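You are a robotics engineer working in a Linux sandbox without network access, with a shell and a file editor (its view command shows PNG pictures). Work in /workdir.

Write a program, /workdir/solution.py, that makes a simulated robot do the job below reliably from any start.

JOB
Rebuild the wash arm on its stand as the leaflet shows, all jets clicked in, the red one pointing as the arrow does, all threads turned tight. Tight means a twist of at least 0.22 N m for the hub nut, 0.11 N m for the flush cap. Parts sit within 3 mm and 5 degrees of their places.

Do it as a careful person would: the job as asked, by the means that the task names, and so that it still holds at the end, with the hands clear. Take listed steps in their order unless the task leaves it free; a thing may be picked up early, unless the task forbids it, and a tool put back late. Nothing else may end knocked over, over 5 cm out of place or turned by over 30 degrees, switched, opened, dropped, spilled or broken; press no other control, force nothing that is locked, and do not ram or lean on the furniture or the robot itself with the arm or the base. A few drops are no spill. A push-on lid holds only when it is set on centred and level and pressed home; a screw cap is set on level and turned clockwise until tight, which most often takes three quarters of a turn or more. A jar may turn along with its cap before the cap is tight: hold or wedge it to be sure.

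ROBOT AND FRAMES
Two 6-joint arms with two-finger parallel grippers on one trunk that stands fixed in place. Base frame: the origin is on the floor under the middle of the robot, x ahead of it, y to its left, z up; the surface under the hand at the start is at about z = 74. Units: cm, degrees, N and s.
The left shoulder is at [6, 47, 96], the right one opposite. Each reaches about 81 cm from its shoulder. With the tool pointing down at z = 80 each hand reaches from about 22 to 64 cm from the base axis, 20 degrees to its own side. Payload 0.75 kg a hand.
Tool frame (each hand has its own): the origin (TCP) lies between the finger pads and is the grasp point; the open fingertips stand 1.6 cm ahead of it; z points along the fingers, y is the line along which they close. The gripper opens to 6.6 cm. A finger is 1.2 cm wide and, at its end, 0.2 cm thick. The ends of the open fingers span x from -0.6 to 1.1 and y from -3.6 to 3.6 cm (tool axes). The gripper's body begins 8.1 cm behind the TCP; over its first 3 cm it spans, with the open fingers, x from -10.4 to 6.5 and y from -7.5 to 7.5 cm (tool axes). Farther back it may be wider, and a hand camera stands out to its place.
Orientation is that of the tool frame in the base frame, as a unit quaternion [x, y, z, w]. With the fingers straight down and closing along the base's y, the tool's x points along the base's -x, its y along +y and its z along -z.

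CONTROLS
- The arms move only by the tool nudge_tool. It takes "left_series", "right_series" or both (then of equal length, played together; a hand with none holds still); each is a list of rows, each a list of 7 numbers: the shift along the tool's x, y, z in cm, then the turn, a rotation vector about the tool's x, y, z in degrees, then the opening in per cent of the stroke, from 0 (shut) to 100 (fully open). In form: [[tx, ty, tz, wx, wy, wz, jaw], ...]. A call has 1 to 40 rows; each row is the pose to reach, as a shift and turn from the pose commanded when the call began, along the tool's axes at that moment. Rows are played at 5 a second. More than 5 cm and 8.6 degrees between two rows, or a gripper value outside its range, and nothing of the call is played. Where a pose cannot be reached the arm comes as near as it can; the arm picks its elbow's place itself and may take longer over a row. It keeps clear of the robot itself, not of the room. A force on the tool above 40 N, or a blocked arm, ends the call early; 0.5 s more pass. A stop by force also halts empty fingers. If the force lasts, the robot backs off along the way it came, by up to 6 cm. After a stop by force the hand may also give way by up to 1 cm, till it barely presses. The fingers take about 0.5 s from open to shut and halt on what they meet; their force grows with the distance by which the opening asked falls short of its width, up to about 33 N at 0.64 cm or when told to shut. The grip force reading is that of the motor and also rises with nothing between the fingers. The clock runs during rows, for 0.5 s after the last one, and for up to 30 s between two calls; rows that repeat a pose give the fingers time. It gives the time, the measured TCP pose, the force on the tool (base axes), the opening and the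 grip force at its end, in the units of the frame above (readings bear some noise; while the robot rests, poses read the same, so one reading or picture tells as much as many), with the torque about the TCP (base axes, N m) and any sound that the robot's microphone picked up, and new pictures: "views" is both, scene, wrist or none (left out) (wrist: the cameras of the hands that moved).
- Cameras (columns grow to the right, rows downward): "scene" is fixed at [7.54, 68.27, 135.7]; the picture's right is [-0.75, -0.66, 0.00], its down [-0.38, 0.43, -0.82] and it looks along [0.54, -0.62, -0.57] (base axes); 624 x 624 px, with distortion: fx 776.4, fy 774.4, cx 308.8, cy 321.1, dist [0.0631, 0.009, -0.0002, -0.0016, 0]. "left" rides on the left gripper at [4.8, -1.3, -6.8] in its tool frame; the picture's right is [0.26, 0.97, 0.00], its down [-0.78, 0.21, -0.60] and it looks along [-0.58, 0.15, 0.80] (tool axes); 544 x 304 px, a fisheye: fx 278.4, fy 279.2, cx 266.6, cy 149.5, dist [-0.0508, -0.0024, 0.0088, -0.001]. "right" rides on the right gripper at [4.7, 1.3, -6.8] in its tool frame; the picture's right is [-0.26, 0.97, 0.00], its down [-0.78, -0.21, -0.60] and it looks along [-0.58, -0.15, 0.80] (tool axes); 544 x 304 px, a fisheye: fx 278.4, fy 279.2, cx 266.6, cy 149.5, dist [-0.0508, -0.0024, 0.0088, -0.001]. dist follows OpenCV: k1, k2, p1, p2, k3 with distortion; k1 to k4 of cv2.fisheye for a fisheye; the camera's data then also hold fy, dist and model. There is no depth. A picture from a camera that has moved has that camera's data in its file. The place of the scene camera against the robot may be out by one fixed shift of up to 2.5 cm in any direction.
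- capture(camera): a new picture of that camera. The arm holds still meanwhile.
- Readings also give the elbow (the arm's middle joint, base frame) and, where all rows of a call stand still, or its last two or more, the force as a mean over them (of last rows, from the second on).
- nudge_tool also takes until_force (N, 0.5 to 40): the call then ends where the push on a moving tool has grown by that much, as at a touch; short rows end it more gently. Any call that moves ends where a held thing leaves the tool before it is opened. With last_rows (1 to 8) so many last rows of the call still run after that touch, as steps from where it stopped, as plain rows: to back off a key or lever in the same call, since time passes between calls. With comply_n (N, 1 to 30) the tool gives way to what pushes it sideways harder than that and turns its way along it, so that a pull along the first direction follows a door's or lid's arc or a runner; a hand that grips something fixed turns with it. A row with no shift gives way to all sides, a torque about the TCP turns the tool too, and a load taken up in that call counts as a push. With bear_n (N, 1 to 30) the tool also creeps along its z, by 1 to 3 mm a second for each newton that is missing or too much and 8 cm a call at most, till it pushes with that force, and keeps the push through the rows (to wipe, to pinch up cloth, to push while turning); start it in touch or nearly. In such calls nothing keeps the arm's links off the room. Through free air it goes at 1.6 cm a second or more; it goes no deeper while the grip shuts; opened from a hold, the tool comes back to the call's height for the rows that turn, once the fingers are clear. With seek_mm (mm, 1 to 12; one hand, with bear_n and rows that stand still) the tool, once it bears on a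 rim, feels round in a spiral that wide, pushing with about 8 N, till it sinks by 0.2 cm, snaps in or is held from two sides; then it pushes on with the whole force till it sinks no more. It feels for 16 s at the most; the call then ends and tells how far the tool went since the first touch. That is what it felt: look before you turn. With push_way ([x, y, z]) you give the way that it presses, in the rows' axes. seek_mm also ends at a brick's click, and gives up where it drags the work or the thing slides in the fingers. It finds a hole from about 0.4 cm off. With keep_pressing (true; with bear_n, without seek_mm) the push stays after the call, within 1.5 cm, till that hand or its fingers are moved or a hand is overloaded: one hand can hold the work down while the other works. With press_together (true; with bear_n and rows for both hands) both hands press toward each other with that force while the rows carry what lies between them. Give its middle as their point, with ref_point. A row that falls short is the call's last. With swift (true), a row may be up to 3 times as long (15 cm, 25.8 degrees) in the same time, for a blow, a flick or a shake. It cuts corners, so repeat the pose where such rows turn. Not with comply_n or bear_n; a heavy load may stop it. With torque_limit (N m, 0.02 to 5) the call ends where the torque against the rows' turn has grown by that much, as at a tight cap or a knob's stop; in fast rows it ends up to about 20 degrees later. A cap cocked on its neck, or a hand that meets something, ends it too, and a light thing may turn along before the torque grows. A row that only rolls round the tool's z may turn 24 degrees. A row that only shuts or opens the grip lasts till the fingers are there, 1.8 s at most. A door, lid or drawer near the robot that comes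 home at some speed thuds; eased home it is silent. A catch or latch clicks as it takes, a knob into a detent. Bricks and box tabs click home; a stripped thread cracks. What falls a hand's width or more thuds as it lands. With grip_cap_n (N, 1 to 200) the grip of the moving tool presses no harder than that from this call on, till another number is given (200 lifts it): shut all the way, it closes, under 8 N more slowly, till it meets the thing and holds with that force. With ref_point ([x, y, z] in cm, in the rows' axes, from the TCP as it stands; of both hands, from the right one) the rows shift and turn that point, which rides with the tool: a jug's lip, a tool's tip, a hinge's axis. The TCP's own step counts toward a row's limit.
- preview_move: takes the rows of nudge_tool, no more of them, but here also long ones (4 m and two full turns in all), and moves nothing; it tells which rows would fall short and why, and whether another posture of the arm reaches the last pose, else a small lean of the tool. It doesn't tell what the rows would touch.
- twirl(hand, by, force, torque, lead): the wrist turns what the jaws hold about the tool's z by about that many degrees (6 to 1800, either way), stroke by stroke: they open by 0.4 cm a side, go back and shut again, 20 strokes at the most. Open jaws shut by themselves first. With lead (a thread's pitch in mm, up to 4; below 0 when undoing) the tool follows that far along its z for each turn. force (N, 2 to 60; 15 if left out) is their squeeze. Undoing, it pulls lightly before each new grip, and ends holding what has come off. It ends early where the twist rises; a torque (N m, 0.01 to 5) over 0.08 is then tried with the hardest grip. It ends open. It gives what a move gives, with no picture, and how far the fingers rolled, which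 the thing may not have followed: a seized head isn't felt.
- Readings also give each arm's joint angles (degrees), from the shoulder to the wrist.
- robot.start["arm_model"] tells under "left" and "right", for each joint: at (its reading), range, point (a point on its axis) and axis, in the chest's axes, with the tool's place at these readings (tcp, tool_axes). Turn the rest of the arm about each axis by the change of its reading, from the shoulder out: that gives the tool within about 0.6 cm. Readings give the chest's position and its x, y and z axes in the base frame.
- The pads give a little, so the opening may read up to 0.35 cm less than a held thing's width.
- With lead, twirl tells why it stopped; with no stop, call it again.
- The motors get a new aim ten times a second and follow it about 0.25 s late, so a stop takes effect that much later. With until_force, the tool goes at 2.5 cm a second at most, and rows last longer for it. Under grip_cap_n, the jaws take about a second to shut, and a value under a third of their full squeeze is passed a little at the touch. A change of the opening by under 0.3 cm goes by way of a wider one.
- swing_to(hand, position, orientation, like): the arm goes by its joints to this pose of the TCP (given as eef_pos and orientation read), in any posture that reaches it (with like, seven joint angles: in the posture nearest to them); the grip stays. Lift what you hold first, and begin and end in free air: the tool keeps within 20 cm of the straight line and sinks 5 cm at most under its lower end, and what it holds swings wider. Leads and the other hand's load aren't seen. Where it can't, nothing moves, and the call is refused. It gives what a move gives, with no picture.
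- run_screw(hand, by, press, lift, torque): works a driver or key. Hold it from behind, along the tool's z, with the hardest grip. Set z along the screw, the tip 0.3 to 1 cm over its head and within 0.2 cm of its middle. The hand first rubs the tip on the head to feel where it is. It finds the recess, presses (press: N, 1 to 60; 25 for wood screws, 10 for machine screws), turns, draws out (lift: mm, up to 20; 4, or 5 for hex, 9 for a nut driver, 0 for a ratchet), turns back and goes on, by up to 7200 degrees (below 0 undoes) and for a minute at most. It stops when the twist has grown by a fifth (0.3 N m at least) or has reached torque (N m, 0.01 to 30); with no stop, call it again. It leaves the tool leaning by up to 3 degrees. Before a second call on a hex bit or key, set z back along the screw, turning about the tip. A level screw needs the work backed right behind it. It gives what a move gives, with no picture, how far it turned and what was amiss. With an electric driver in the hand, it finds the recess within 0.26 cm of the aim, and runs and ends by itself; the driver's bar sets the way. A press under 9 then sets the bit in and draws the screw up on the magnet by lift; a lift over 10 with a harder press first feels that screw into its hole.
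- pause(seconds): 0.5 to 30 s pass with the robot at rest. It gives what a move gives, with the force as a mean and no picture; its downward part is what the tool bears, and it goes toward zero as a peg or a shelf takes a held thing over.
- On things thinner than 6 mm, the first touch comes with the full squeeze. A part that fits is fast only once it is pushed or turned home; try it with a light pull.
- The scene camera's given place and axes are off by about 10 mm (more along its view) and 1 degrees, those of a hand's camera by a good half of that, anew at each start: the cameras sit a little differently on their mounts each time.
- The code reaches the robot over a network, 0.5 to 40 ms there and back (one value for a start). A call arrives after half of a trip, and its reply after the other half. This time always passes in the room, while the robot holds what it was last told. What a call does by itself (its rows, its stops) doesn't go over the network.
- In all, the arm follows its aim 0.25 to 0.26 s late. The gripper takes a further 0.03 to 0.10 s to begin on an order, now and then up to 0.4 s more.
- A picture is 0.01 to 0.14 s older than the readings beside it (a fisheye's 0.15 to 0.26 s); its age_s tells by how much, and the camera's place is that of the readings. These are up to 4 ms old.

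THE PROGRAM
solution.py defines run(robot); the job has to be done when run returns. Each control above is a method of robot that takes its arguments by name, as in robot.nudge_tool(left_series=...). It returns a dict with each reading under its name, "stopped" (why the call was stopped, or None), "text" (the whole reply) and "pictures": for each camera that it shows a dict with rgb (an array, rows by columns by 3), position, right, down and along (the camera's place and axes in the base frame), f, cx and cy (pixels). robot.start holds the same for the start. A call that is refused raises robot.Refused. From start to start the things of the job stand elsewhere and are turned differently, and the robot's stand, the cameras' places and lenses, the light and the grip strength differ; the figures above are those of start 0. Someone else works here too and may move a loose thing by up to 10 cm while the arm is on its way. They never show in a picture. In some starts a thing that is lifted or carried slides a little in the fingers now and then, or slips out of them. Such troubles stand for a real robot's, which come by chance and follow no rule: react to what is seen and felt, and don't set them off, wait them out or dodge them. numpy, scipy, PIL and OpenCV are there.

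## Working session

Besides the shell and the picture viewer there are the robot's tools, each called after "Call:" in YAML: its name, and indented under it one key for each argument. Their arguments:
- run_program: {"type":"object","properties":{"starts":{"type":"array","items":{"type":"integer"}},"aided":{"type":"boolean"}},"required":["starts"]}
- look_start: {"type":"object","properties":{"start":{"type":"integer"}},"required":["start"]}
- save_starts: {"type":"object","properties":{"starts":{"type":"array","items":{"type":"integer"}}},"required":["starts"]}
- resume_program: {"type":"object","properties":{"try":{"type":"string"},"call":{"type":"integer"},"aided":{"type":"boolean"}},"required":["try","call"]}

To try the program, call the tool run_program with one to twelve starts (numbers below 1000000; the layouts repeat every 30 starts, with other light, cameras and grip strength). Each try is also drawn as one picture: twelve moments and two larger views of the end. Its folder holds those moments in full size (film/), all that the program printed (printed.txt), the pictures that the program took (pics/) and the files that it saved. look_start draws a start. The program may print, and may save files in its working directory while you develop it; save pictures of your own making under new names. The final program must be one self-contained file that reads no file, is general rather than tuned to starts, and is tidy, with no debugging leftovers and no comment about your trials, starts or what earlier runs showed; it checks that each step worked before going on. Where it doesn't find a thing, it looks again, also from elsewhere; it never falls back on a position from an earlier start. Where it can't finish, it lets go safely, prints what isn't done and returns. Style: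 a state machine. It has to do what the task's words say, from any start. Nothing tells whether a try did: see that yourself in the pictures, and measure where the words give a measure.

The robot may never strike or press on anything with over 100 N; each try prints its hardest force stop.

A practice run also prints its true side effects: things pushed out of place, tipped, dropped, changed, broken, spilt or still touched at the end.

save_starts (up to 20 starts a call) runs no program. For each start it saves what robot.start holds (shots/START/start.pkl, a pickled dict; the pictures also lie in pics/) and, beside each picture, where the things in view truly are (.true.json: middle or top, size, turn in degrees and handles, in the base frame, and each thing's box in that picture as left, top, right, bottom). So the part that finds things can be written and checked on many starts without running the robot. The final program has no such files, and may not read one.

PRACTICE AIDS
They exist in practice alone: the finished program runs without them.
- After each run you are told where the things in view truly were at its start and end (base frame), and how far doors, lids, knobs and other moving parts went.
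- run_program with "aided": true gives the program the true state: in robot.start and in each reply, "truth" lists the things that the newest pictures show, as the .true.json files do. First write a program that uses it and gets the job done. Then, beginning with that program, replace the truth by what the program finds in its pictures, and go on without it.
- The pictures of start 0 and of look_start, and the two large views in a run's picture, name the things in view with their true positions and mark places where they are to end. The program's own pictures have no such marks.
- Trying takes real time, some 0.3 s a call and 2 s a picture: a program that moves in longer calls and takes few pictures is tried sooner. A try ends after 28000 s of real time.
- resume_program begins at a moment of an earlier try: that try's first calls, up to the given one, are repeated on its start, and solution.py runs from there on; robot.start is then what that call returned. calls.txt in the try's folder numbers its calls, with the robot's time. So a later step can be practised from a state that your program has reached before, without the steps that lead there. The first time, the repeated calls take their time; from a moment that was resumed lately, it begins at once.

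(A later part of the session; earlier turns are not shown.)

```bash
cd /workdir && cat src/a_base.py src/b_camera.py src/c_arm.py
```

```text
"""Rebuilds the wash arm on its stand, in the order of the leaflet.

The hand cameras survey the counter, and the same pictures calibrate both arms. Things are
located by fitting the outlines of their shapes to the edges in the pictures. A state machine
then brings the stand within reach and fits one part after the other. Units: cm, degrees, N, s.
"""
import itertools
import math
from collections import Counter, namedtuple

import cv2
import numpy as np
from scipy import ndimage
from scipy.linalg import block_diag
from scipy.spatial import cKDTree
from scipy.spatial.transform import Rotation

# ---------------------------------------------------------------- geometry

X, Y, Z = np.eye(3)
TABLE = 74.0
DOWN = np.diag([-1.0, 1.0, -1.0])


class Trouble(Exception):
    """A step has not worked; the state machine looks again and retries."""


def norm(v):
    return float(np.linalg.norm(v))


def turn(vector):
    """Rotation matrix of a rotation vector."""
    return cv2.Rodrigues(np.radians(np.asarray(vector, float)))[0]


def turn_of(matrix):
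    """Rotation vector of a rotation matrix."""
    return np.degrees(cv2.Rodrigues(np.ascontiguousarray(matrix))[0].ravel())


def wrap(angle):
    return (angle + 180.0) % 360.0 - 180.0


def heading(v):
    return math.degrees(math.atan2(v[1], v[0]))


def angle_between(a, b):
    return math.degrees(math.acos(min(1.0, max(-1.0, float(a @ b)))))


def swing(a, b):
    """The shortest rotation that takes the direction a to the direction b."""
    axis = np.cross(a, b)
    return turn(axis / max(norm(axis), 1e-9) * angle_between(a, b))


class Pose:
    """A frame: its origin p and its axes, the columns of R."""

    def __init__(self, p=(0, 0, 0), R=None):
        self.p = np.array(p, float)
        self.R = np.eye(3) if R is None else R

    def __matmul__(self, other):
        return Pose(self.p + self.R @ other.p, self.R @ other.R)

    def __add__(self, shift):
        return Pose(self.p + shift, self.R)

    def inverse(self):
        return Pose(-self.p @ self.R, self.R.T)

    def place(self, points):
        return np.asarray(points) @ self.R.T + self.p

    def local(self, points):
        return (np.asarray(points) - self.p) @ self.R

    def turned(self, R, about):
        return Pose(about + R @ (self.p - about), R @ self.R)

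    @property
    def yaw(self):
        return heading(self.R[:, 0])

    @property
    def tilt(self):
        return angle_between(self.R[:, 2], Z)


def flat(x, y, yaw=0.0, z=TABLE):
    return Pose((x, y, z), turn(Z * yaw))


# ---------------------------------------------------------------- arm model

SIGN = {"left": 1.0, "right": -1.0}
UPPER_ARM, FOREARM, HAND = np.array([5.955, 0.0, 30.0]), 30.0, 19.97
JOINT_AXES = (Z, Y, Y, Z, Y, Z)
JOINT_LOW = np.array([-170.0, -95.0, 22.0, -100.0, 18.0, -168.0])
JOINT_HIGH = np.array([170.0, 68.0, 160.0, 100.0, 118.0, 168.0])
STIFFNESS = np.array([43.0, 265.0, 227.0, 10.0, 37.0, 10.0])    # N m per radian
REST_OFFSET = np.array([0.0, -0.9, 0.0, 0.0, -0.4, 0.0])        # command less reading, mid-friction
SLIDING_BAND = np.array([0.07, 0.9, 0.3, 0.05, 0.1, 0.1])
STICKING_BAND = np.array([0.3, 1.3, 1.0, 0.5, 0.7, 0.5])
RUN_UP = np.array([0.6, 2.6, 1.6, 1.0, 1.2, 1.0])
LEAST_TURN = np.array([0.22, 0.0, 1.0, 0.4, 0.0, 0.4])
STROKE = 6.6

# An arm's errors: joint zeros, joint flex, place of the shoulder, place of the camera.
ZERO, FLEX, BASE_TURN, BASE_SHIFT, EYE_SHIFT, EYE_TURN = (
    slice(0, 6), slice(6, 10), slice(10, 13), slice(13, 16), slice(16, 19), slice(19, 22))
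ERROR_SPREAD = np.array([1, 0.6, 0.6, 3, 2, 3] + [0.05, 0.1, 0.4, 0.5] + [0.35] * 3 + [0.4] * 3
                        + [0.55] * 3 + [0.4] * 3)


def shoulder(side):
    return np.array([6.0, 47.0 * SIGN[side], 96.0])


def forward(side, q):
    """The tool's pose, and a point and the direction of each joint's axis."""
    p, R, points, axes = shoulder(side), np.eye(3), [], []
    for angle, axis, link in zip(q, JOINT_AXES, (0 * Z, UPPER_ARM, FOREARM * Z, 0 * Z, 0 * Z, HAND * Z)):
        R = R @ turn(axis * angle)
        points.append(p)
        axes.append(R @ axis)
        p = p + R @ link
    return Pose(p, R), np.array(points), np.array(axes)


def backward(side, tool):
    """Joint angles for a tool pose; the arm is stretched out where the pose is too far."""
    wrist = tool.p - tool.R[:, 2] * HAND - shoulder(side)
    upper, offset = norm(UPPER_ARM), math.atan2(UPPER_ARM[0], UPPER_ARM[2])
    cosine = min(1.0, max(-1.0, (wrist @ wrist - upper ** 2 - FOREARM ** 2) / (2 * upper * FOREARM)))
    bend = math.acos(cosine)
    lean = (math.atan2(math.hypot(wrist[0], wrist[1]), wrist[2])
            - math.atan2(FOREARM * math.sin(bend), upper + FOREARM * cosine))
    M = (turn(Z * heading(wrist)) @ turn(Y * math.degrees(lean + bend))).T @ tool.R
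    return np.degrees([math.atan2(wrist[1], wrist[0]), lean - offset, bend + offset,
                       math.atan2(M[1, 2], M[0, 2]), math.acos(min(1.0, M[2, 2])),
                       math.atan2(M[2, 1], -M[2, 0])])


def weight_torques(side, q):
    """Torques of the links' weight on the shoulder, the elbow and the first two wrist joints."""
    tool, points, axes = forward(side, q)
    centres = np.array([points[1:3].mean(0), points[2:4].mean(0), points[4] + tool.R[:, 2] * 7])
    loads = np.array([[0.8, 0.7, 0.9], [0, 0.7, 0.9], [0, 0, 0.9], [0, 0, 0.9]]) * 0.098
    levers = loads @ centres - loads.sum(1)[:, None] * points[1:5]
    return levers[:, 0] * axes[1:5, 1] - levers[:, 1] * axes[1:5, 0]


def camera_mount(side, errors=None):
    """The hand camera in the tool's frame."""
    s = -SIGN[side]
    u, _, v = np.linalg.svd([[-0.2555 * s, -0.776, -0.5767], [0.9668, -0.205 * s, -0.1523 * s],
                             [0.0, -0.5965, 0.8026]])
    mount = Pose((4.79, 1.25 * s, -6.79), u @ v)
    if errors is None:
        return mount
    return Pose(mount.p + errors[EYE_SHIFT], turn(errors[EYE_TURN]) @ mount.R)


def true_tool(side, errors, q):
    """Where the tool really is at these joint readings."""
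    q = q + errors[ZERO] + np.r_[0, errors[FLEX] * weight_torques(side, q), 0]
    return forward(side, q)[0].turned(turn(errors[BASE_TURN]), shoulder(side)) + errors[BASE_SHIFT]


# ---------------------------------------------------------------- fingers and pictures

FINGERTIP, PAD_MIDDLE = 1.57, 0.35
# Sections of a finger: distance behind the tip, from x, to x, from y, to y (beyond half the opening).
FINGER = np.array([(0.0, -0.10, 0.87, 0.00, 0.17), (4.2, -1.55, 1.75, 0.42, 1.98),
                   (5.1, -1.90, 2.10, 0.45, 3.55), (6.5, -2.00, 2.10, 0.50, 3.80),
                   (9.7, -2.00, 2.00, 0.00, 3.00)])


def finger_corners(width, sign, behind):
    """The four corners of a finger's sections, in the tool's frame."""
    x0, x1, y0, y1 = (np.interp(behind, FINGER[:, 0], FINGER[:, k]) for k in range(1, 5))
    z = FINGERTIP - np.asarray(behind, float)
    return np.stack([np.stack([x, sign * (width / 2 + y), z], -1) for x in (x0, x1) for y in (y0, y1)], -2)


class Lens:
    """A fisheye lens."""

    def __init__(self, picture):
        self.f = np.array([picture["f"], picture["fy"]])
        self.centre = np.array([picture["cx"], picture["cy"]])
        self.series = np.r_[picture["dist"][3::-1], 1.0]

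    def pixels(self, points):
        r = np.hypot(points[..., 0], points[..., 1]) + 1e-12
        t = np.arctan2(r, points[..., 2])
        t2, (a, b, c, d, _) = t * t, self.series
        scale = t * (1 + t2 * (d + t2 * (c + t2 * (b + t2 * a)))) / r
        return points[..., :2] * scale[..., None] * self.f + self.centre

    def rays(self, pixels):
        xy = (np.asarray(pixels, float) - self.centre) / self.f
        r = np.hypot(xy[..., 0], xy[..., 1]) + 1e-12
        t = r
        for _ in range(8):
            t = r / np.polyval(self.series, t * t)
        return np.concatenate([xy * (np.sin(t) / r)[..., None], np.cos(t)[..., None]], -1)


def fill_hull(mask, pixels, value=1):
    hull = cv2.convexHull(np.round(np.clip(pixels, -2000, 2000) * 8).astype(np.int32))
    cv2.fillConvexPoly(mask, hull, value, cv2.LINE_8, 3)


def grow(mask, by):
    disc = cv2.getStructuringElement(cv2.MORPH_ELLIPSE, (2 * by + 1, 2 * by + 1))
    return cv2.dilate(mask.astype(np.uint8), disc) > 0


def sample(image, pixels, how=cv2.INTER_LINEAR):
    """The image's values at an array of pixels of shape (rows, columns, 2)."""
    return cv2.remap(image, pixels.astype(np.float32), None, how, borderMode=cv2.BORDER_REPLICATE)


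def within(mask, pixels):
    """Whether each pixel lies on the mask; those off the picture don't."""
    u = np.round(pixels).astype(int)
    on = (u >= 0).all(-1) & (u[..., 0] < mask.shape[1]) & (u[..., 1] < mask.shape[0])
    u[~on] = 0
    return on & mask[u[..., 1], u[..., 0]]


def ramp(values, low, high):
    return np.clip((values - low) / (high - low), 0, 1)


# A colour's direction in the plane of (red - green, green - blue), and the strengths between which it sets in.
COLOURS = {"blue": (-0.45, -0.89, 0.28, 0.37), "navy": (-0.45, -0.89, 0.08, 0.14), "green": (-0.83, 0.55, 0.15, 0.3),
           "red": (1.0, 0.02, 0.18, 0.34), "yellow": (0.32, 0.95, 0.18, 0.36)}


class View:
    """A hand camera's picture, with the joint readings that it was taken at."""

    def __init__(self, arm, picture):
        self.arm, self.width, self.lens = arm, arm.width, Lens(picture)
        self.rgb, self.masks = picture["rgb"].astype(np.float32), {}
        u, _, v = np.linalg.svd(np.array([picture["right"], picture["down"], picture["along"]]).T)
        self.q = backward(arm.side, Pose(picture["position"], u @ v) @ camera_mount(arm.side).inverse())
        self.refresh()

    def camera(self, errors):
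        return true_tool(self.arm.side, errors, self.q) @ camera_mount(self.arm.side, errors)

    def refresh(self):
        """Works out the camera's pose and the free part of the picture from the arm's calibration."""
        mount = camera_mount(self.arm.side, self.arm.errors)
        self.tool = true_tool(self.arm.side, self.arm.errors, self.q)
        self.eye = self.tool @ mount
        fingers = np.zeros(self.rgb.shape[:2], np.uint8)
        for sign in (1, -1):
            corners = finger_corners(self.width, sign, np.arange(0, 9.7, 0.6))
            corners = np.concatenate([corners, (corners[:, :2] + corners[:, 2:]) / 2], 1)
            sections = self.lens.pixels(mount.local(corners))
            for a, b in zip(sections, sections[1:]):
                fill_hull(fingers, np.r_[a, b])
        rows, columns = np.indices(fingers.shape)
        radius = np.hypot(columns - self.lens.centre[0], rows - self.lens.centre[1]) / self.lens.f[0]
        self.free = ~grow(fingers, 3) & (radius < 0.96)
        self.free[:3] = self.free[-3:] = self.free[:, :3] = self.free[:, -3:] = False

    def pixels(self, points):
        return self.lens.pixels(self.eye.local(points))

    def rays(self, pixels):
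        return self.lens.rays(pixels) @ self.eye.R.T

    def sees(self, points):
        return within(self.free, self.pixels(points))

    def slopes(self):
        """How the camera shifts and turns with each of the arm's errors."""
        moved = [self.camera(self.arm.errors + 0.01 * e) for e in np.eye(len(ERROR_SPREAD))]
        return np.array([np.r_[m.p - self.eye.p, turn_of(m.R @ self.eye.R.T)] for m in moved]).T / 0.01

    def mask(self, colour):
        """How surely each pixel has this colour, from 0 to 1."""
        if colour not in self.masks:
            self.masks[colour] = (self.darkness() if colour == "dark" else self.tint(colour)).astype(np.float32)
        return self.masks[colour]

    def tint(self, colour):
        some = self.rgb[::6, ::6].reshape(-1, 3)
        grey = some[(some.min(1) > 60) & (some.max(1) < 220) & (np.ptp(some, axis=1) < 0.2 * some.max(1))]
        cast = np.median(np.vstack([grey / grey.mean(1)[:, None], np.ones((30, 3))]), 0)
        r, g, b = cv2.split(cv2.GaussianBlur(self.rgb, (0, 0), 0.6) / cast.astype(np.float32))
        level = np.maximum(np.maximum(r, g), b) + 10
        u, v, low, high = COLOURS[colour]
        along, across = (u * (r - g) + v * (g - b)) / level, (v * (r - g) - u * (g - b)) / level
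        return ramp(along, low, high) * (abs(across) < 0.05 + 0.35 * along)

    def darkness(self):
        """Small patches that are much darker than what lies round them, and have no colour."""
        smooth = cv2.GaussianBlur(self.rgb, (0, 0), 0.6)
        level = smooth.max(2)
        size = int(4.0 * self.lens.f[0] / max(self.eye.p[2] - TABLE - 2, 8)) | 1
        ground = cv2.morphologyEx(level, cv2.MORPH_CLOSE, np.ones((size, size), np.uint8))
        ground = np.minimum(np.maximum(ground, 80), 170)
        return ramp(1 - level / ground, 0.15, 0.35) * (level - smooth.min(2) < 8 + 0.15 * level)


# ---------------------------------------------------------------- arm control

TRAVEL_HEIGHT = TABLE + 15.0


def downward(yaw, pitch=0.0, roll=0.0):
    """Fingers down, the camera looking toward yaw; with pitch the fingers lean that way too."""
    return turn(Z * yaw) @ turn(-Y * pitch) @ turn(X * roll) @ DOWN


def way_out(tool):
    """The direction nearest to straight up that doesn't move the fingers sideways."""
    up = Z - tool.R[:, 1] * tool.R[2, 1]
    return up / norm(up)


class Arm:
    """One arm, moved in the calibrated frame, with its joints' friction allowed for."""

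    def __init__(self, robot, side):
        self.robot, self.side = robot, side
        self.errors = np.zeros(len(ERROR_SPREAD))
        self.expected, self.sureness = self.errors.copy(), np.diag(ERROR_SPREAD ** -2.0)
        self.offset = REST_OFFSET.copy()
        self.snapped = False
        self.read(robot.start)
        self.command = self.q.copy()
        self.opening = self.width

    def read(self, reply):
        def value(name):
            return reply[f"{self.side}_{name}"]
        self.q = backward(self.side, Pose(value("eef_pos"), Rotation.from_quat(value("orientation")).as_matrix()))
        self.width = value("gripper_width")
        self.twist = value("wrist_torque")[2]
        heard = "".join(line for line in reply["text"].splitlines() if line.startswith("heard"))
        if "snap" in heard or "pop" in heard:
            self.snapped = heard.rfind("snap") > heard.rfind("pop")

    @property
    def tool(self):
        return true_tool(self.side, self.errors, self.q)

    def distance(self, point):
        return norm((point - shoulder(self.side))[:2])

    def bearing(self, point):
        return heading(point - shoulder(self.side))

    def joints(self, tool):
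        """The readings at which the tool really has this pose."""
        return self.corrected(tool, backward(self.side, tool))

    def corrected(self, tool, ideal):
        q = ideal - self.errors[ZERO]
        for _ in range(2):
            q = q + wrap(ideal - backward(self.side, true_tool(self.side, self.errors, q)))
        return q

    def leeway(self, tool):
        """How far the joints are from their limits at this pose; below 0 it is out of reach."""
        q = backward(self.side, tool) - self.errors[ZERO]
        return float(np.minimum(q - JOINT_LOW, JOINT_HIGH - q).min())

    def play(self, commands, opening=None, **options):
        """Sends joint commands as rows. Gives the reason for a stop, if there was one."""
        if opening is not None:
            self.opening = opening
        jaw = min(100.0, 100.0 * self.opening / STROKE)
        path = [self.command]
        for q in commands:
            a, b = forward(self.side, path[-1])[0], forward(self.side, q)[0]
            rows = 1 + int(max(norm(a.p - b.p) / 4.5, norm(turn_of(a.R.T @ b.R)) / 8.1))
            path += list(np.linspace(path[-1], q, rows + 1)[1:])
        while len(path) > 1:
            origin = forward(self.side, path[0])[0].inverse()
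            steps = [origin @ forward(self.side, q)[0] for q in path[1:41]]
            rows = [[round(float(v), 4) for v in (*s.p, *turn_of(s.R), jaw)] for s in steps]
            reply = self.robot.nudge_tool(**{f"{self.side}_series": rows}, **options)
            path = path[len(rows):]
            self.command = path[0]
            self.read(reply)
            if reply["stopped"] or "out of reach" in reply["text"]:
                self.command = self.q.copy()
                return reply["stopped"] or "out of reach"
        return None

    def run(self, commands, opening=None):
        stopped = self.play(commands, opening)
        if stopped:
            raise Trouble(f"the {self.side} arm was stopped: {stopped}")

    def resync(self):
        """In free air the command lies within the joints' friction of the readings."""
        self.command = self.q + REST_OFFSET + np.clip(self.command - self.q - REST_OFFSET, -STICKING_BAND, STICKING_BAND)
        self.offset = (self.offset + REST_OFFSET) / 2

    def follow(self, path, opening=None, relax=True):
        """Goes through joint readings, leading each joint by its friction."""
        commands, last = [], self.q
        for q in path:
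            commands.append(q + self.offset + SLIDING_BAND * np.clip((q - last) / 0.05, -1, 1))
            last = q
        self.run(commands + [commands[-1]] * 2 + [last + self.offset] * relax, opening)

    def line(self, start, goal, step):
        """Readings along a straight line of the TCP, the wrist's joints turning evenly."""
        a, b = backward(self.side, start), backward(self.side, goal)
        rows = 1 + int(max(norm(goal.p - start.p) / step, abs(b - a).max() / 6.5))
        return [self.joints(Pose(start.p + (goal.p - start.p) * t, forward(self.side, a + (b - a) * t)[0].R))
                for t in np.arange(1, rows + 1) / rows]

    def go(self, *goals, opening=None, step=3.0, relax=True):
        path, start = [], self.tool
        for goal in goals:
            path += self.line(start, goal, step)
            start = goal
        self.follow(path, opening, relax)

    def reachable(self, tool):
        """The pose, drawn toward the shoulder as far as the arm's length demands."""
        inward = -turn(Z * self.bearing(tool.p))[:, 0]
        while backward(self.side, tool)[2] < JOINT_LOW[2] + 3:
            tool = tool + inward * 0.3
        return tool

    def travel(self, goal, opening=None, height=TRAVEL_HEIGHT):
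        """Goes up, across and down to a pose in free air."""
        start = self.tool
        over = [self.reachable(t + Z * max(0.0, height - t.p[2])) for t in (start, goal)]
        self.go(*over, goal, opening=opening, step=4.0)
        self.resync()

    def descent(self, goal):
        """The readings at a pose, and the way that each joint turns as the tool sinks there."""
        q = self.joints(goal)
        way = np.where(self.joints(goal + -0.5 * Z) - q < -0.02, -1.0, 1.0)
        return q, way, [q + self.offset + way * (SLIDING_BAND - RUN_UP * k) for k in (1, 1, 0.5, 0.2)]

    def land(self, goal, tolerance=0.08, tries=4):
        """Comes down exactly on a pose: each try has the same run-up and corrects the last one's error."""
        for attempt in range(tries):
            q, way, run_up = self.descent(goal)
            self.run(run_up + [q + self.offset + way * SLIDING_BAND] * 2)
            self.offset = self.offset + np.clip(q - self.q, -1, 1) * (0.35 if attempt else 0.7)
            miss = goal.p - self.tool.p
            if norm(miss[:2]) < tolerance and abs(miss[2]) < 1.8 * tolerance:
                break

    def sink(self, goal):
        """Goes on down from where it has landed; where it meets something, it leans on it lightly.

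        Joints with too little to turn would stick, so they stand still and the others make up for them.
        """
        change = self.joints(goal) - self.q
        still = abs(change) < LEAST_TURN
        tool, points, axes = forward(self.side, self.q + change)
        slopes = np.radians(np.cross(axes, tool.place(Z * (FINGERTIP + 0.5)) - points))
        moving = slopes * ~still[:, None]
        change = change * ~still + np.linalg.solve(moving @ moving.T + 0.005 * np.eye(6), moving @ (change * still @ slopes))
        lead = np.where(still, (self.command - self.q + self.offset) / 2, self.offset + np.sign(change) * SLIDING_BAND)
        shares = np.r_[np.linspace(0, 1, 3 + int(norm(goal.p - self.tool.p) / 1.0))[1:], 1]
        self.run([self.q + lead + change * share for share in shares])

    def pushing(self, q, force):
        """The command under which the tool pushes with a force at these readings."""
        tool, points, axes = forward(self.side, q)
        bend = np.degrees(np.cross(axes, tool.p - points) @ force / 100 / STIFFNESS)
        return q + self.offset + bend + np.clip(bend / 0.1, -1, 1) * SLIDING_BAND

    def press(self, force, rows=3):
        self.run([self.pushing(self.q, -force * Z)] * rows)

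    def relax(self):
        """Takes off any push."""
        self.run([self.q + self.offset] * 2)

    def withdraw(self, rise=4.0):
        """Draws the fingers up, away from what lies between them."""
        self.go(self.reachable(self.tool + way_out(self.tool) * rise), step=1.0)
        self.resync()

    def grip(self, opening):
        self.run([self.command] * 3, opening)

    def look(self):
        self.read(self.robot.pause(seconds=0.5))
        return View(self, self.robot.capture(camera=self.side)["pictures"][self.side])

    def park(self):
        home = Pose((28, 50 * SIGN[self.side], TABLE + 23), DOWN)
        if norm(self.tool.p - home.p) > 4:
            self.travel(home, STROKE, TRAVEL_HEIGHT + 3)
```

```bash
cd /workdir && cat src/d_shapes.py src/e_fit.py
```

```text
# ---------------------------------------------------------------- shapes of the things

def circle(count, start=0.0):
    a = start + (np.arange(count) + 0.5) * 2 * np.pi / count
    return np.c_[np.cos(a), np.sin(a), 0 * a]


def spaced(a, b, step):
    """Points on the line from a to b, each in the middle of its share."""
    count = max(2, int(round(norm(np.subtract(b, a)) / step)))
    return np.linspace(a, b, 2 * count + 1)[1::2]


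class Shape:
    """A solid in a frame of its own, within the box from low to high.

    outline(eye) gives points on the edges that show from there, their tangents, their outward
    directions and their weights: 1 on the silhouette, CREASE on an edge between two visible faces.
    """

    CREASE = 0.5

    def crossing(self, points, eye):
        """Which lines of sight cross the box, and from what depth to what depth."""
        points, eye = self.frame.local(points), self.frame.local(eye)
        way = (eye - points) / np.linalg.norm(eye - points, axis=1)[:, None] + 1e-9
        a, b = (self.low - points) / way, (self.high - points) / way
        near, far = np.maximum(np.minimum(a, b).max(1), 0.06), np.maximum(a, b).min(1)
        return near < far, points + way * near[:, None], points + way * far[:, None]

    def hides(self, points, eye):
        hit, near, far = self.crossing(points, eye)
        if hit.any():
            hit[hit] = self.inside(np.linspace(near[hit], far[hit], 14)).any(0)
        return hit


class Block(Shape):
    """A box; its edges are used up to the given distance from the corners."""

    def __init__(self, low, high, rounded=0.0):
        self.frame = Pose()
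        self.corners = np.array([np.minimum(low, high), np.maximum(low, high)], float)
        self.low, self.high = self.corners[0] + 0.04, self.corners[1] - 0.04
        self.hulls = [np.array([[self.corners[i, 0], self.corners[j, 1], self.corners[k, 2]]
                                for i, j, k in np.ndindex(2, 2, 2)])]
        edges = []
        for axis, i, j in np.ndindex(2 if rounded else 3, 2, 2):
            along, first, second = np.roll(np.eye(3), -axis, 0)
            base = self.corners[i] * first + self.corners[j] * second
            ends = base + self.corners * along + np.outer([rounded, -rounded], along)
            edges += [(p, along, first * (2 * i - 1), second * (2 * j - 1))
                      for p in spaced(*ends, 0.35 + norm(ends[1] - ends[0]) / 40)]
        self.points, self.tangents, self.first, self.second = np.array(edges).transpose(1, 0, 2)
        x, y, z = (np.linspace(a, b, 2 + int((b - a) / 0.45)) for a, b in self.corners.T)
        self.cloud = np.r_[np.stack(np.meshgrid(x, y, z[-1]), -1).reshape(-1, 3), self.hulls[0]]

    def hides(self, points, eye):
        return self.crossing(points, eye)[0]

    def outline(self, eye):
        a, b = (((eye - self.points) * face).sum(1) > 0 for face in (self.first, self.second))
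        return self.points, self.tangents, self.first + self.second, (a ^ b) + self.CREASE * (a & b)


class Lathe(Shape):
    """A solid of revolution; its profile (r, z) runs counter-clockwise round its section."""

    CELL = 0.02

    def __init__(self, profile, at=(0, 0, 0), axis=Z):
        self.frame, self.profile = Pose(at, swing(Z, axis)), np.array(profile, float)
        radius, height = self.profile.max(0)
        self.low, self.high = np.array([-radius, -radius, 0]), np.array([radius, radius, height])
        self.count = int(12 + 12 * radius)
        self.steps = np.roll(self.profile, -1, 0) - self.profile
        self.normals = self.steps[:, ::-1] * [1, -1] / np.linalg.norm(self.steps, axis=1)[:, None]
        section = np.zeros((int(height / self.CELL) + 12, int(radius / self.CELL) + 6), np.uint8)
        cv2.fillPoly(section, [np.round(self.profile / self.CELL).astype(np.int32) + [0, 5]], 1)
        self.section = cv2.erode(section, np.ones((5, 5), np.uint8)) > 0
        walls = [(a, a + step) for a, step in zip(self.profile, self.steps) if step[1] > 0]
        self.hulls = [self.frame.place(np.vstack([circle(20) * r + Z * z for r, z in wall])) for wall in walls]
        self.cloud = self.frame.place(np.vstack([circle(int(4 + 16 * r)) * r + Z * z for a, b in walls
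                                                 for r, z in np.linspace(a, b, 2 + int((b - a)[1] / 0.45))]))
        self.flanks = np.array([(*p, *step, *n) for a, step, n in zip(self.profile, self.steps, self.normals)
                                if n[0] > 0.1 and norm(step) > 0.25 for p in spaced(a, a + step, 0.25)]
                               ).reshape(-1, 6)

    def inside(self, points):
        rows = np.clip(points[..., 2] / self.CELL + 5.5, 0, self.section.shape[0] - 1)
        columns = np.minimum(np.hypot(points[..., 0], points[..., 1]) / self.CELL + 0.5, self.section.shape[1] - 1)
        return self.section[rows.astype(int), columns.astype(int)]

    def outline(self, eye):
        eye = self.frame.local(eye)
        reach, toward = math.hypot(eye[0], eye[1]) + 1e-9, math.atan2(eye[1], eye[0])
        out = circle(self.count, toward)

        def revolve(rz):
            return rz[:, 0, None, None] * out + rz[:, 1, None, None] * Z
        before = np.roll(self.normals, 1, 0)
        rims, first, second = revolve(self.profile), revolve(before), revolve(self.normals)
        a, b = (((eye - rims) * face).sum(-1) > 0 for face in (first, second))
        sharp = ((before * self.normals).sum(1) < 0.5)[:, None]
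        weights = ((a ^ b) + self.CREASE * (a & b & sharp)) * (self.profile[:, :1] > 0)
        parts = [(rims.reshape(-1, 3), np.tile(out[:, [1, 0, 2]] * [-1, 1, 0], (len(rims), 1)),
                  (first + second).reshape(-1, 3), weights.ravel())]
        r, z, dr, dz, nr, nz = self.flanks.T[:, :, None]
        cosine = (r - nz * (eye[2] - z) / nr) / reach
        for sign in (1, -1):
            angle = toward + sign * np.arccos(np.clip(cosine, -1, 1))
            u = np.cos(angle) * X + np.sin(angle) * Y
            parts.append((u * r + Z * z, u * dr + Z * dz, u * nr + Z * nz, 1.0 * (abs(cosine[:, 0]) < 1)))
        points, tangents, outward, weights = (np.concatenate(column) for column in zip(*parts))
        return self.frame.place(points), tangents @ self.frame.R.T, outward @ self.frame.R.T, weights


class Mouth(Shape):
    """The rim of a round hole in a face that looks up."""

    def __init__(self, at, radius):
        self.at, self.radius, self.hulls, self.cloud = np.array(at, float), radius, [], np.zeros((0, 3))

    def hides(self, points, eye):
        return np.zeros(len(points), bool)

    def outline(self, eye):
        out = circle(20)
        return self.at + out * self.radius, np.cross(Z, out), out, np.full(len(out), 1.0 * (eye[2] > self.at[2]))


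class Kind(Shape):
    """A sort of thing: its shapes, with the origin in the middle of its underside, and its colour."""

    def __init__(self, name, colour, *shapes):
        self.name, self.colour, self.shapes, self.frame = name, colour, shapes, Pose()
        self.cloud = np.vstack([shape.cloud for shape in shapes])
        self.low, self.high = self.cloud.min(0), self.cloud.max(0)
        self.height, self.radius = self.high[2], shapes[0].high[0]
        self.middle = Z * self.height / 2

    def hides(self, points, eye):
        hit = self.crossing(points, eye)[0]
        if hit.any():
            hit[hit] = np.any([shape.hides(points[hit], eye) for shape in self.shapes], 0)
        return hit

    def outline(self, eye):
        columns = [np.concatenate(column) for column in zip(*[shape.outline(eye) for shape in self.shapes])]
        shown = columns[3] > 0
        shown[shown] = ~self.hides(columns[0][shown], eye)
        return [column[shown] for column in columns]


def tube(inner, outer, height, at=(0, 0, 0), axis=Z):
    return Lathe([(inner, 0), (outer, 0), (outer, height), (inner, height)], at, axis)


BAR_TOP, HUB_TOP, STUD_TOP, STUD_X, HOLE_X = 1.73, 2.72, 3.3, 14.32, (-10.5, -7.5, -4.5, 4.5, 7.5, 10.5)
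ARROW = np.array([12.1, 0.0, BAR_TOP])
PLATE_TOP, COLLAR_TOP, CRADLE_TOP, LUG_TOP, SPINDLE_TOP = 0.92, 3.09, 3.98, 4.94, 9.13
BOARD_TOP, STEM = 0.63, 0.77

JET = Kind("spray jet", "blue",
           Lathe([(0, 0), (0.4, 0), (0.4, STEM), (0.77, STEM), (0.77, 2.01), (0.38, 2.74), (0, 2.74)]))
DRIVE_JET = Kind("drive jet", "red",
                 Lathe([(0, 0), (0.4, 0), (0.4, STEM), (0.77, STEM), (0.77, 2.06), (0.39, 2.36), (0, 2.36)]),
                 tube(0, 0.3, 1.62, Z * 1.87, turn(X * 70) @ Z))
CAP = Kind("flush cap", "dark", Lathe([(0, 0), (1.31, 0), (1.31, 1.56), (1.19, 2.05), (0, 2.05)]))
NUT = Kind("hub nut", "yellow", Lathe([(0, 0), (1.62, 0), (1.62, 1.67), (1.57, 1.91), (0, 1.91)]))
WASHER = Kind("thrust washer", "yellow", tube(0.6, 1.52, 0.73))
BUSH = Kind("bearing bush", None,
            Lathe([(0.48, 0), (1.58, 0), (1.58, 0.82), (0.78, 0.82), (0.78, 2.91), (0.48, 2.91)]))
WASH_ARM = Kind("wash arm", None,
                tube(0.82, 2.17, HUB_TOP),
                *[Block((s * 1.4, -1.6, 0), (s * 16, 1.6, BAR_TOP)) for s in (1, -1)],
                *[tube(0, 0.55, STUD_TOP - BAR_TOP, (s * STUD_X, 0, BAR_TOP)) for s in (1, -1)],
                *[Mouth((x, 0, BAR_TOP), 0.45) for x in HOLE_X])
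STAND = Kind("stand", "navy",
             Block((-10.98, -4.46, 0), (10.98, 4.46, PLATE_TOP)),
             tube(0, 1.96, COLLAR_TOP - PLATE_TOP, Z * PLATE_TOP),
             tube(0, 0.46, SPINDLE_TOP - COLLAR_TOP, Z * COLLAR_TOP),
             *[Block((s * 8.46, -2.28, PLATE_TOP), (s * 9.59, 2.28, CRADLE_TOP)) for s in (1, -1)],
             *[Block((s * 8.46, t * 1.73, CRADLE_TOP), (s * 9.59, t * 2.28, LUG_TOP))
               for s in (1, -1) for t in (1, -1)])
ARM_BOARD = Kind("arm board", "green",
                 Block((-16.5, -9, 0), (16.5, 9, BOARD_TOP), 1.5),
                 *[Block((s * 8.57, -7.97, BOARD_TOP), (s * 9.43, -2.05, 1.16)) for s in (1, -1)])
JET_BOARD = Kind("jet board", None,
                 Block((-10.5, -9, 0), (10.5, 9, BOARD_TOP), 1.5),
                 *[tube(0.5, 0.86, 1.06, (x, y, BOARD_TOP)) for x in (-7, -1.5) for y in (-5.5, 0, 5.5)])
BOARDS = (ARM_BOARD, JET_BOARD)
PARTS = (JET, DRIVE_JET, CAP, NUT, WASHER, BUSH)


# ---------------------------------------------------------------- fitting shapes to pictures

# How far a thing may be from where it is thought to be: shifts along, and turns about, three axes.
LOOSE = (1.0, 1.0, 1.0, 20.0, 20.0, 20.0)
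LEVEL = (1.0, 1.0, 0.01, 0.05, 0.05, 20.0)
VIEW_SLACK = np.array([0.02, 0.02, 0.02, 0.05, 0.05, 0.05])

Edges = namedtuple("Edges", "view thing points pixels normals weights")


class Thing:
    """A thing of some kind at its pose."""

    def __init__(self, kind, pose, spread=LOOSE):
        self.kind, self.pose = kind, pose
        self.expect(spread)

    def expect(self, spread, axes=np.eye(3), pivot=None):
        """Takes the present pose as the expected one for the fits to come."""
        self.expected, self.pivot = self.pose, self.kind.middle if pivot is None else pivot
        self.steps = np.kron(np.eye(2), axes.T) * np.array(spread)[:, None]
        self.sureness = np.linalg.inv(self.steps.T @ self.steps)

    @property
    def middle(self):
        return self.pose.place(self.kind.middle)

    @property
    def axis(self):
        return self.pose.R[:, 2]

    @property
    def cloud(self):
        return self.pose.place(self.kind.cloud)

    def departure(self):
        return np.r_[self.pose.place(self.pivot) - self.expected.place(self.pivot),
                     turn_of(self.pose.R @ self.expected.R.T)]

    def move(self, step):
        self.pose = self.pose.turned(turn(step[3:]), self.pose.place(self.pivot)) + step[:3]

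    def hides(self, points, eye):
        return self.kind.hides(self.pose.local(points), self.pose.local(eye))

    def shows_in(self, view):
        return view.sees(self.pose.place(self.kind.cloud[::len(self.kind.cloud) // 20])).any()

    def trace(self, view, scene=()):
        """The outline that the view should show, where no finger or other thing hides it."""
        points, tangents, outward, weights = self.kind.outline(self.pose.local(view.eye.p))
        world = self.pose.place([points, points + 0.01 * tangents, points + 0.01 * outward])
        pixels, ahead, outside = view.pixels(world)
        normals = (ahead - pixels)[:, ::-1] * [1, -1]
        normals /= np.linalg.norm(normals, axis=1)[:, None] + 1e-12
        normals *= np.where((normals * (outside - pixels)).sum(1) < 0, -1, 1)[:, None]
        shown = within(view.free, pixels)
        for other in scene:
            if other is not self and shown.any():
                shown[shown] = ~other.hides(world[0][shown], view.eye.p)
        return Edges(view, self, points[shown], pixels[shown], normals[shown], weights[shown])


def search(image, pixels, normals, reach, sign=0):
    """The offset along each normal of a clear edge nearby, and how clear it is, from 0 to 1.

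    In a picture any change of colour counts; in a mask only a fall (sign -1) or a rise (1).
    """
    offsets = np.arange(-reach - 1, reach + 1.01, 0.5)
    profile = sample(image, pixels[:, None] + offsets[:, None] * normals[:, None], cv2.INTER_CUBIC)
    change, offsets = profile[:, 2:] - profile[:, :-2], offsets[1:-1]
    if sign:
        strength = clear = np.maximum(sign * change, 0)
    else:
        strength = np.linalg.norm(change, axis=2)
        clear = strength / np.sqrt(abs(profile[:, 1:-1].mean(2)) + 10) / 6
    left, middle, right = strength[:, :-2], strength[:, 1:-1], strength[:, 2:]
    clear = clear[:, 1:-1] ** 2 / (clear[:, 1:-1] ** 2 + 0.05) * (middle >= np.maximum(left, right))
    best = np.arange(len(pixels)), (clear * np.exp(-0.5 * (offsets[1:-1] / reach) ** 2)).argmax(1)
    peak = (left[best] - right[best]) / np.minimum(left[best] - 2 * middle[best] + right[best], -1e-6)
    return offsets[best[1] + 1] + 0.25 * np.clip(peak, -1, 1), clear[best]


def measure(edges, reach, by_colour=False):
    """Moves a traced outline on to the edges of the picture, or to those of the thing's colour."""
    if by_colour:
        image, sign, weights = edges.view.mask(edges.thing.kind.colour), -1, 1.0 * (edges.weights == 1)
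    else:
        image, sign, weights = edges.view.rgb, 0, edges.weights
    offsets, clear = search(image, edges.pixels, edges.normals, reach, sign)
    return edges._replace(pixels=edges.pixels + offsets[:, None] * edges.normals, weights=weights * clear)


def misfit(edges, eye):
    """How many pixels each point is off its edge, the points, and how the misfit grows as they move."""
    world = edges.thing.pose.place(edges.points)
    moved = edges.view.lens.pixels(eye.local(world + 0.001 * np.vstack([0 * X, X, Y, Z])[:, None]))
    off = ((moved - edges.pixels) * edges.normals).sum(2)
    return off[0], world, (off[1:] - off[0]).T / 0.001


def rigid(slope, lever):
    """From slopes per point to slopes per shift and turn of the whole."""
    return np.c_[slope, np.radians(np.cross(lever, slope))]


def robust(weights, off, noise):
    return weights / (noise ** 2 + off ** 2 / 2)


def settle(thing, found, noise):
    """Moves a thing so that it fits the edges found."""
    for _ in range(3):
        H, g = thing.sureness.copy(), thing.sureness @ thing.departure()
        for edges in found:
            off, world, slope = misfit(edges, edges.view.eye)
            J = rigid(slope, world - thing.pose.place(thing.pivot))
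            weighted = J.T * robust(edges.weights, off, noise)
            H, g = H + weighted @ J, g + weighted @ off
        thing.move(-np.linalg.solve(H, g))


def traces(thing, views, scene=()):
    found = [thing.trace(view, scene) for view in views if thing.shows_in(view)]
    return [edges for edges in found if len(edges.points) > 3]


def fit(thing, views, reaches=(4, 2.5, 1.5), scene=(), by_colour=False):
    """Refines a thing's pose, seeking its edges ever nearer to where they should be."""
    for reach in reaches:
        settle(thing, [measure(edges, reach, by_colour) for edges in traces(thing, views, scene)], 0.2 + reach / 4)
    return thing


def support(thing, views, scene=()):
    """The share of a thing's outline that the pictures bear out; with little in view it is low."""
    borne, total = 0.0, 8.0
    for edges in traces(thing, views, scene):
        offsets, clear = search(edges.view.rgb, edges.pixels, edges.normals, 2.0)
        borne += edges.weights @ (clear * np.exp(-0.5 * (offsets / 0.8) ** 2))
        total += edges.weights.sum()
    return borne / total


def refit(thing, views, scene):
    """Fits a thing from its expected pose and from poses round that; keeps the best fit and gives its support."""
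    fits = []
    for step in np.r_[np.zeros((1, 6)), 1.5 * thing.steps, -1.5 * thing.steps]:
        if not step.any() or norm(step[:3]) + norm(step[3:]) * thing.kind.high[0] / 40 > 0.17:
            thing.pose = thing.expected
            thing.move(step)
            score = support(fit(thing, views, (6, 3.5, 2, 1.5), scene), views, scene)
            fits.append((score - 0.005 * thing.departure() @ thing.sureness @ thing.departure(), score, thing.pose))
    _, score, thing.pose = max(fits, key=lambda result: result[0])
    return score


def adjust(found, noise):
    """Solves for the arms' errors together with the poses of the things that the edges belong to."""
    views = list(dict.fromkeys(edges.view for edges in found))
    arms = list(dict.fromkeys(view.arm for view in views))
    things = list(dict.fromkeys(edges.thing for edges in found))
    sizes = [len(ERROR_SPREAD)] * len(arms) + [6] * (len(views) + len(things))
    at = dict(zip(arms + views + things, np.split(np.arange(sum(sizes)), np.cumsum(sizes))))
    slopes, slack = {view: view.slopes() for view in views}, {view: np.zeros(6) for view in views}
    for _ in range(4):
        priors = ([(arm.sureness, arm.errors - arm.expected) for arm in arms]
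                  + [(np.diag(VIEW_SLACK ** -2.0), slack[view]) for view in views]
                  + [(thing.sureness, thing.departure()) for thing in things])
        H, g = block_diag(*[S for S, _ in priors]), np.concatenate([S @ off for S, off in priors])
        eyes = {view: view.camera(view.arm.errors) for view in views}
        for edges in found:
            view, thing = edges.view, edges.thing
            eye = Pose(eyes[view].p + slack[view][:3], turn(slack[view][3:]) @ eyes[view].R)
            off, world, slope = misfit(edges, eye)
            by_view = -rigid(slope, world - eye.p)
            J = np.c_[by_view @ slopes[view], by_view, rigid(slope, world - thing.pose.place(thing.pivot))]
            weighted, k = J.T * robust(edges.weights, off, noise), np.r_[at[view.arm], at[view], at[thing]]
            H[np.ix_(k, k)] += weighted @ J
            g[k] += weighted @ off
        step = -np.linalg.solve(H, g)
        for arm in arms:
            arm.errors = arm.errors + step[at[arm]]
        for view in views:
            slack[view] += step[at[view]]
        for thing in things:
            thing.move(step[at[thing]])


def calibrate(things, views, reaches, by_colour=False):
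    """Refines the arms' errors and the things' poses together."""
    for reach in reaches:
        adjust([measure(edges, reach, by_colour) for thing in things for edges in traces(thing, views, things)],
               0.4 + reach / 4)
        for view in views:
            view.refresh()


# ---------------------------------------------------------------- first calibration

def finger_edges(view, mount):
    """Points on the clear edges of the fingers' ends, with their normals in the picture."""
    points, normals = [], []
    for sign in (1, -1):
        corners = finger_corners(view.width, sign, np.linspace(0.25, 2.6, 10))
        tip = finger_corners(view.width, sign, 0.0)
        lines = [corners[:, 3]]
        if sign * mount.p[1] < view.width / 2 - 0.9:
            lines += [corners[:, 0], np.linspace(tip[0], tip[2], 7)[1:-1]]
        inside = view.lens.pixels(mount.local(corners[4].mean(0)))
        for line in lines:
            pixels = view.lens.pixels(mount.local(line))
            across = np.gradient(pixels, axis=0)[:, ::-1] * [1, -1]
            points.append(line)
            normals.append(across / np.linalg.norm(across, axis=1)[:, None] * np.sign(((pixels - inside) * across).sum()))
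    return np.vstack(points), np.vstack(normals)


def calibrate_mount(arm, views):
    """Finds the camera's place on the hand from the outline of the fingers."""
    mount, lens = camera_mount(arm.side), views[0].lens
    wide = [view for view in views if view.width > STROKE - 0.3]
    mean = cv2.GaussianBlur(np.mean([np.minimum(view.rgb.mean(2), 110) for view in wide], 0), (0, 0), 3.5)
    points, normals = finger_edges(wide[0], mount)
    shifts = (np.array(list(np.ndindex(25, 25, 25))) - 12) * 0.15
    pixels = lens.pixels(mount.local(points - shifts[:, None]))
    rise = sample(mean, pixels + 3 * normals) - sample(mean, pixels - 3 * normals)
    arm.errors[EYE_SHIFT] = shifts[np.minimum(rise, 35).sum(1).argmax()]
    own = slice(EYE_SHIFT.start, EYE_TURN.stop)
    for reach in (8, 5, 3, 2, 2):
        mount, H = camera_mount(arm.side, arm.errors), np.diag(ERROR_SPREAD[own] ** -2.0)
        g = H @ arm.errors[own]
        for view in views:
            points, normals = finger_edges(view, mount)
            pixels = lens.pixels(mount.local(points))
            offsets, clear = search(view.rgb.mean(2) / 100, pixels, normals, reach, 1)
            slope = ((lens.pixels(mount.local(points + 0.001 * np.eye(3)[:, None])) - pixels) * normals).sum(2).T / 0.001
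            J = -rigid(slope, points - mount.p)
            weighted = J.T * robust(clear, offsets, 0.2 + reach / 4) / (len(wide) if view in wide else 2)
            H, g = H + weighted @ J, g - weighted @ offsets
        arm.errors[own] -= np.linalg.solve(H, g)
    arm.expected[own], arm.sureness[own, own] = arm.errors[own], H
    for view in views:
        view.refresh()


def spots(view):
    """The colour and the pixel of each whole patch that has the size of a small part on the counter."""
    found = []
    for colour, least, most in (("blue", 1.2, 4.5), ("red", 0.4, 4.5), ("yellow", 4.5, 13.0), ("dark", 4.0, 9.0)):
        mask = (view.mask(colour) > 0.5) & view.free
        for contour in cv2.findContours(mask.astype(np.uint8), cv2.RETR_EXTERNAL, cv2.CHAIN_APPROX_NONE)[0]:
            m = cv2.moments(cv2.convexHull(contour))
            if m["m00"] < 25 or not view.free[contour[:, 0, 1] + [[-1], [1], [0], [0]],
                                              contour[:, 0, 0] + [[0], [0], [-1], [1]]].all():
                continue
            pixel = np.array([m["m10"], m["m01"]]) / m["m00"]
            down = -view.rays(pixel)[2]
            area = m["m00"] * ((view.eye.p[2] - TABLE - 1.3) / max(down, 0.1) / view.lens.f[0]) ** 2
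            if least < area < most and down > 0.5:
                found.append((colour, pixel))
    return found


def calibrate_roughly(views):
    """Finds the errors of the arms that bring each part's patches in all pictures to one place."""
    arms, count = list(dict.fromkeys(view.arm for view in views)), len(ERROR_SPREAD)
    seen = [(view, colour, pixel) for view in views for colour, pixel in spots(view)]
    pairs = np.array([(i, j) for i, a in enumerate(seen) for j, b in enumerate(seen[:i])
                      if a[1] == b[1] and a[0] is not b[0]]).reshape(-1, 2)
    sureness = block_diag(*[arm.sureness for arm in arms])

    def mismatch():
        """How far apart each two patches lie on the counter, and how that changes with the errors."""
        places, slopes = np.zeros((len(seen), 2)), np.zeros((len(seen), 2, len(sureness)))
        moves = {view: view.slopes() for view in views}
        for k, (view, _, pixel) in enumerate(seen):
            ray = view.rays(pixel)
            way = ray * (TABLE + 1.3 - view.eye.p[2]) / ray[2]
            first = count * arms.index(view.arm)
            places[k] = (view.eye.p + way)[:2]
            slopes[k, :, first:first + count] = rigid(np.c_[np.eye(2), -ray[:2] / ray[2]], way) @ moves[view]
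        return places[pairs[:, 0]] - places[pairs[:, 1]], slopes[pairs[:, 0]] - slopes[pairs[:, 1]]

    def agreement(gaps, width):
        return np.exp(-0.5 * (gaps ** 2).sum(-1) / width ** 2)

    def descend(step, widths):
        off = np.concatenate([arm.errors - arm.expected for arm in arms])
        for width in widths:
            weights = np.repeat(agreement(gaps + slopes @ step, width), 2) / 2 / max(width, 0.4) ** 2
            J = slopes.reshape(-1, len(step))
            step = -np.linalg.solve(sureness + (J.T * weights) @ J, sureness @ off + (J.T * weights) @ gaps.ravel())
        return agreement(gaps + slopes @ step, 0.6).sum() - 0.1 * (off + step) @ sureness @ (off + step), step

    def apply(step):
        for k, arm in enumerate(arms):
            arm.errors = arm.errors + step[k * count:(k + 1) * count]
        for view in views:
            view.refresh()

    gaps, slopes = mismatch()
    draws = np.random.default_rng(0).multivariate_normal(np.zeros(len(sureness)), np.linalg.inv(sureness), 60)
    apply(max((descend(draw, np.geomspace(2.5, 0.5, 12)) for draw in draws), key=lambda result: result[0])[1])
    gaps, slopes = mismatch()
    apply(descend(np.zeros(len(sureness)), np.geomspace(0.8, 0.4, 6))[1])
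```

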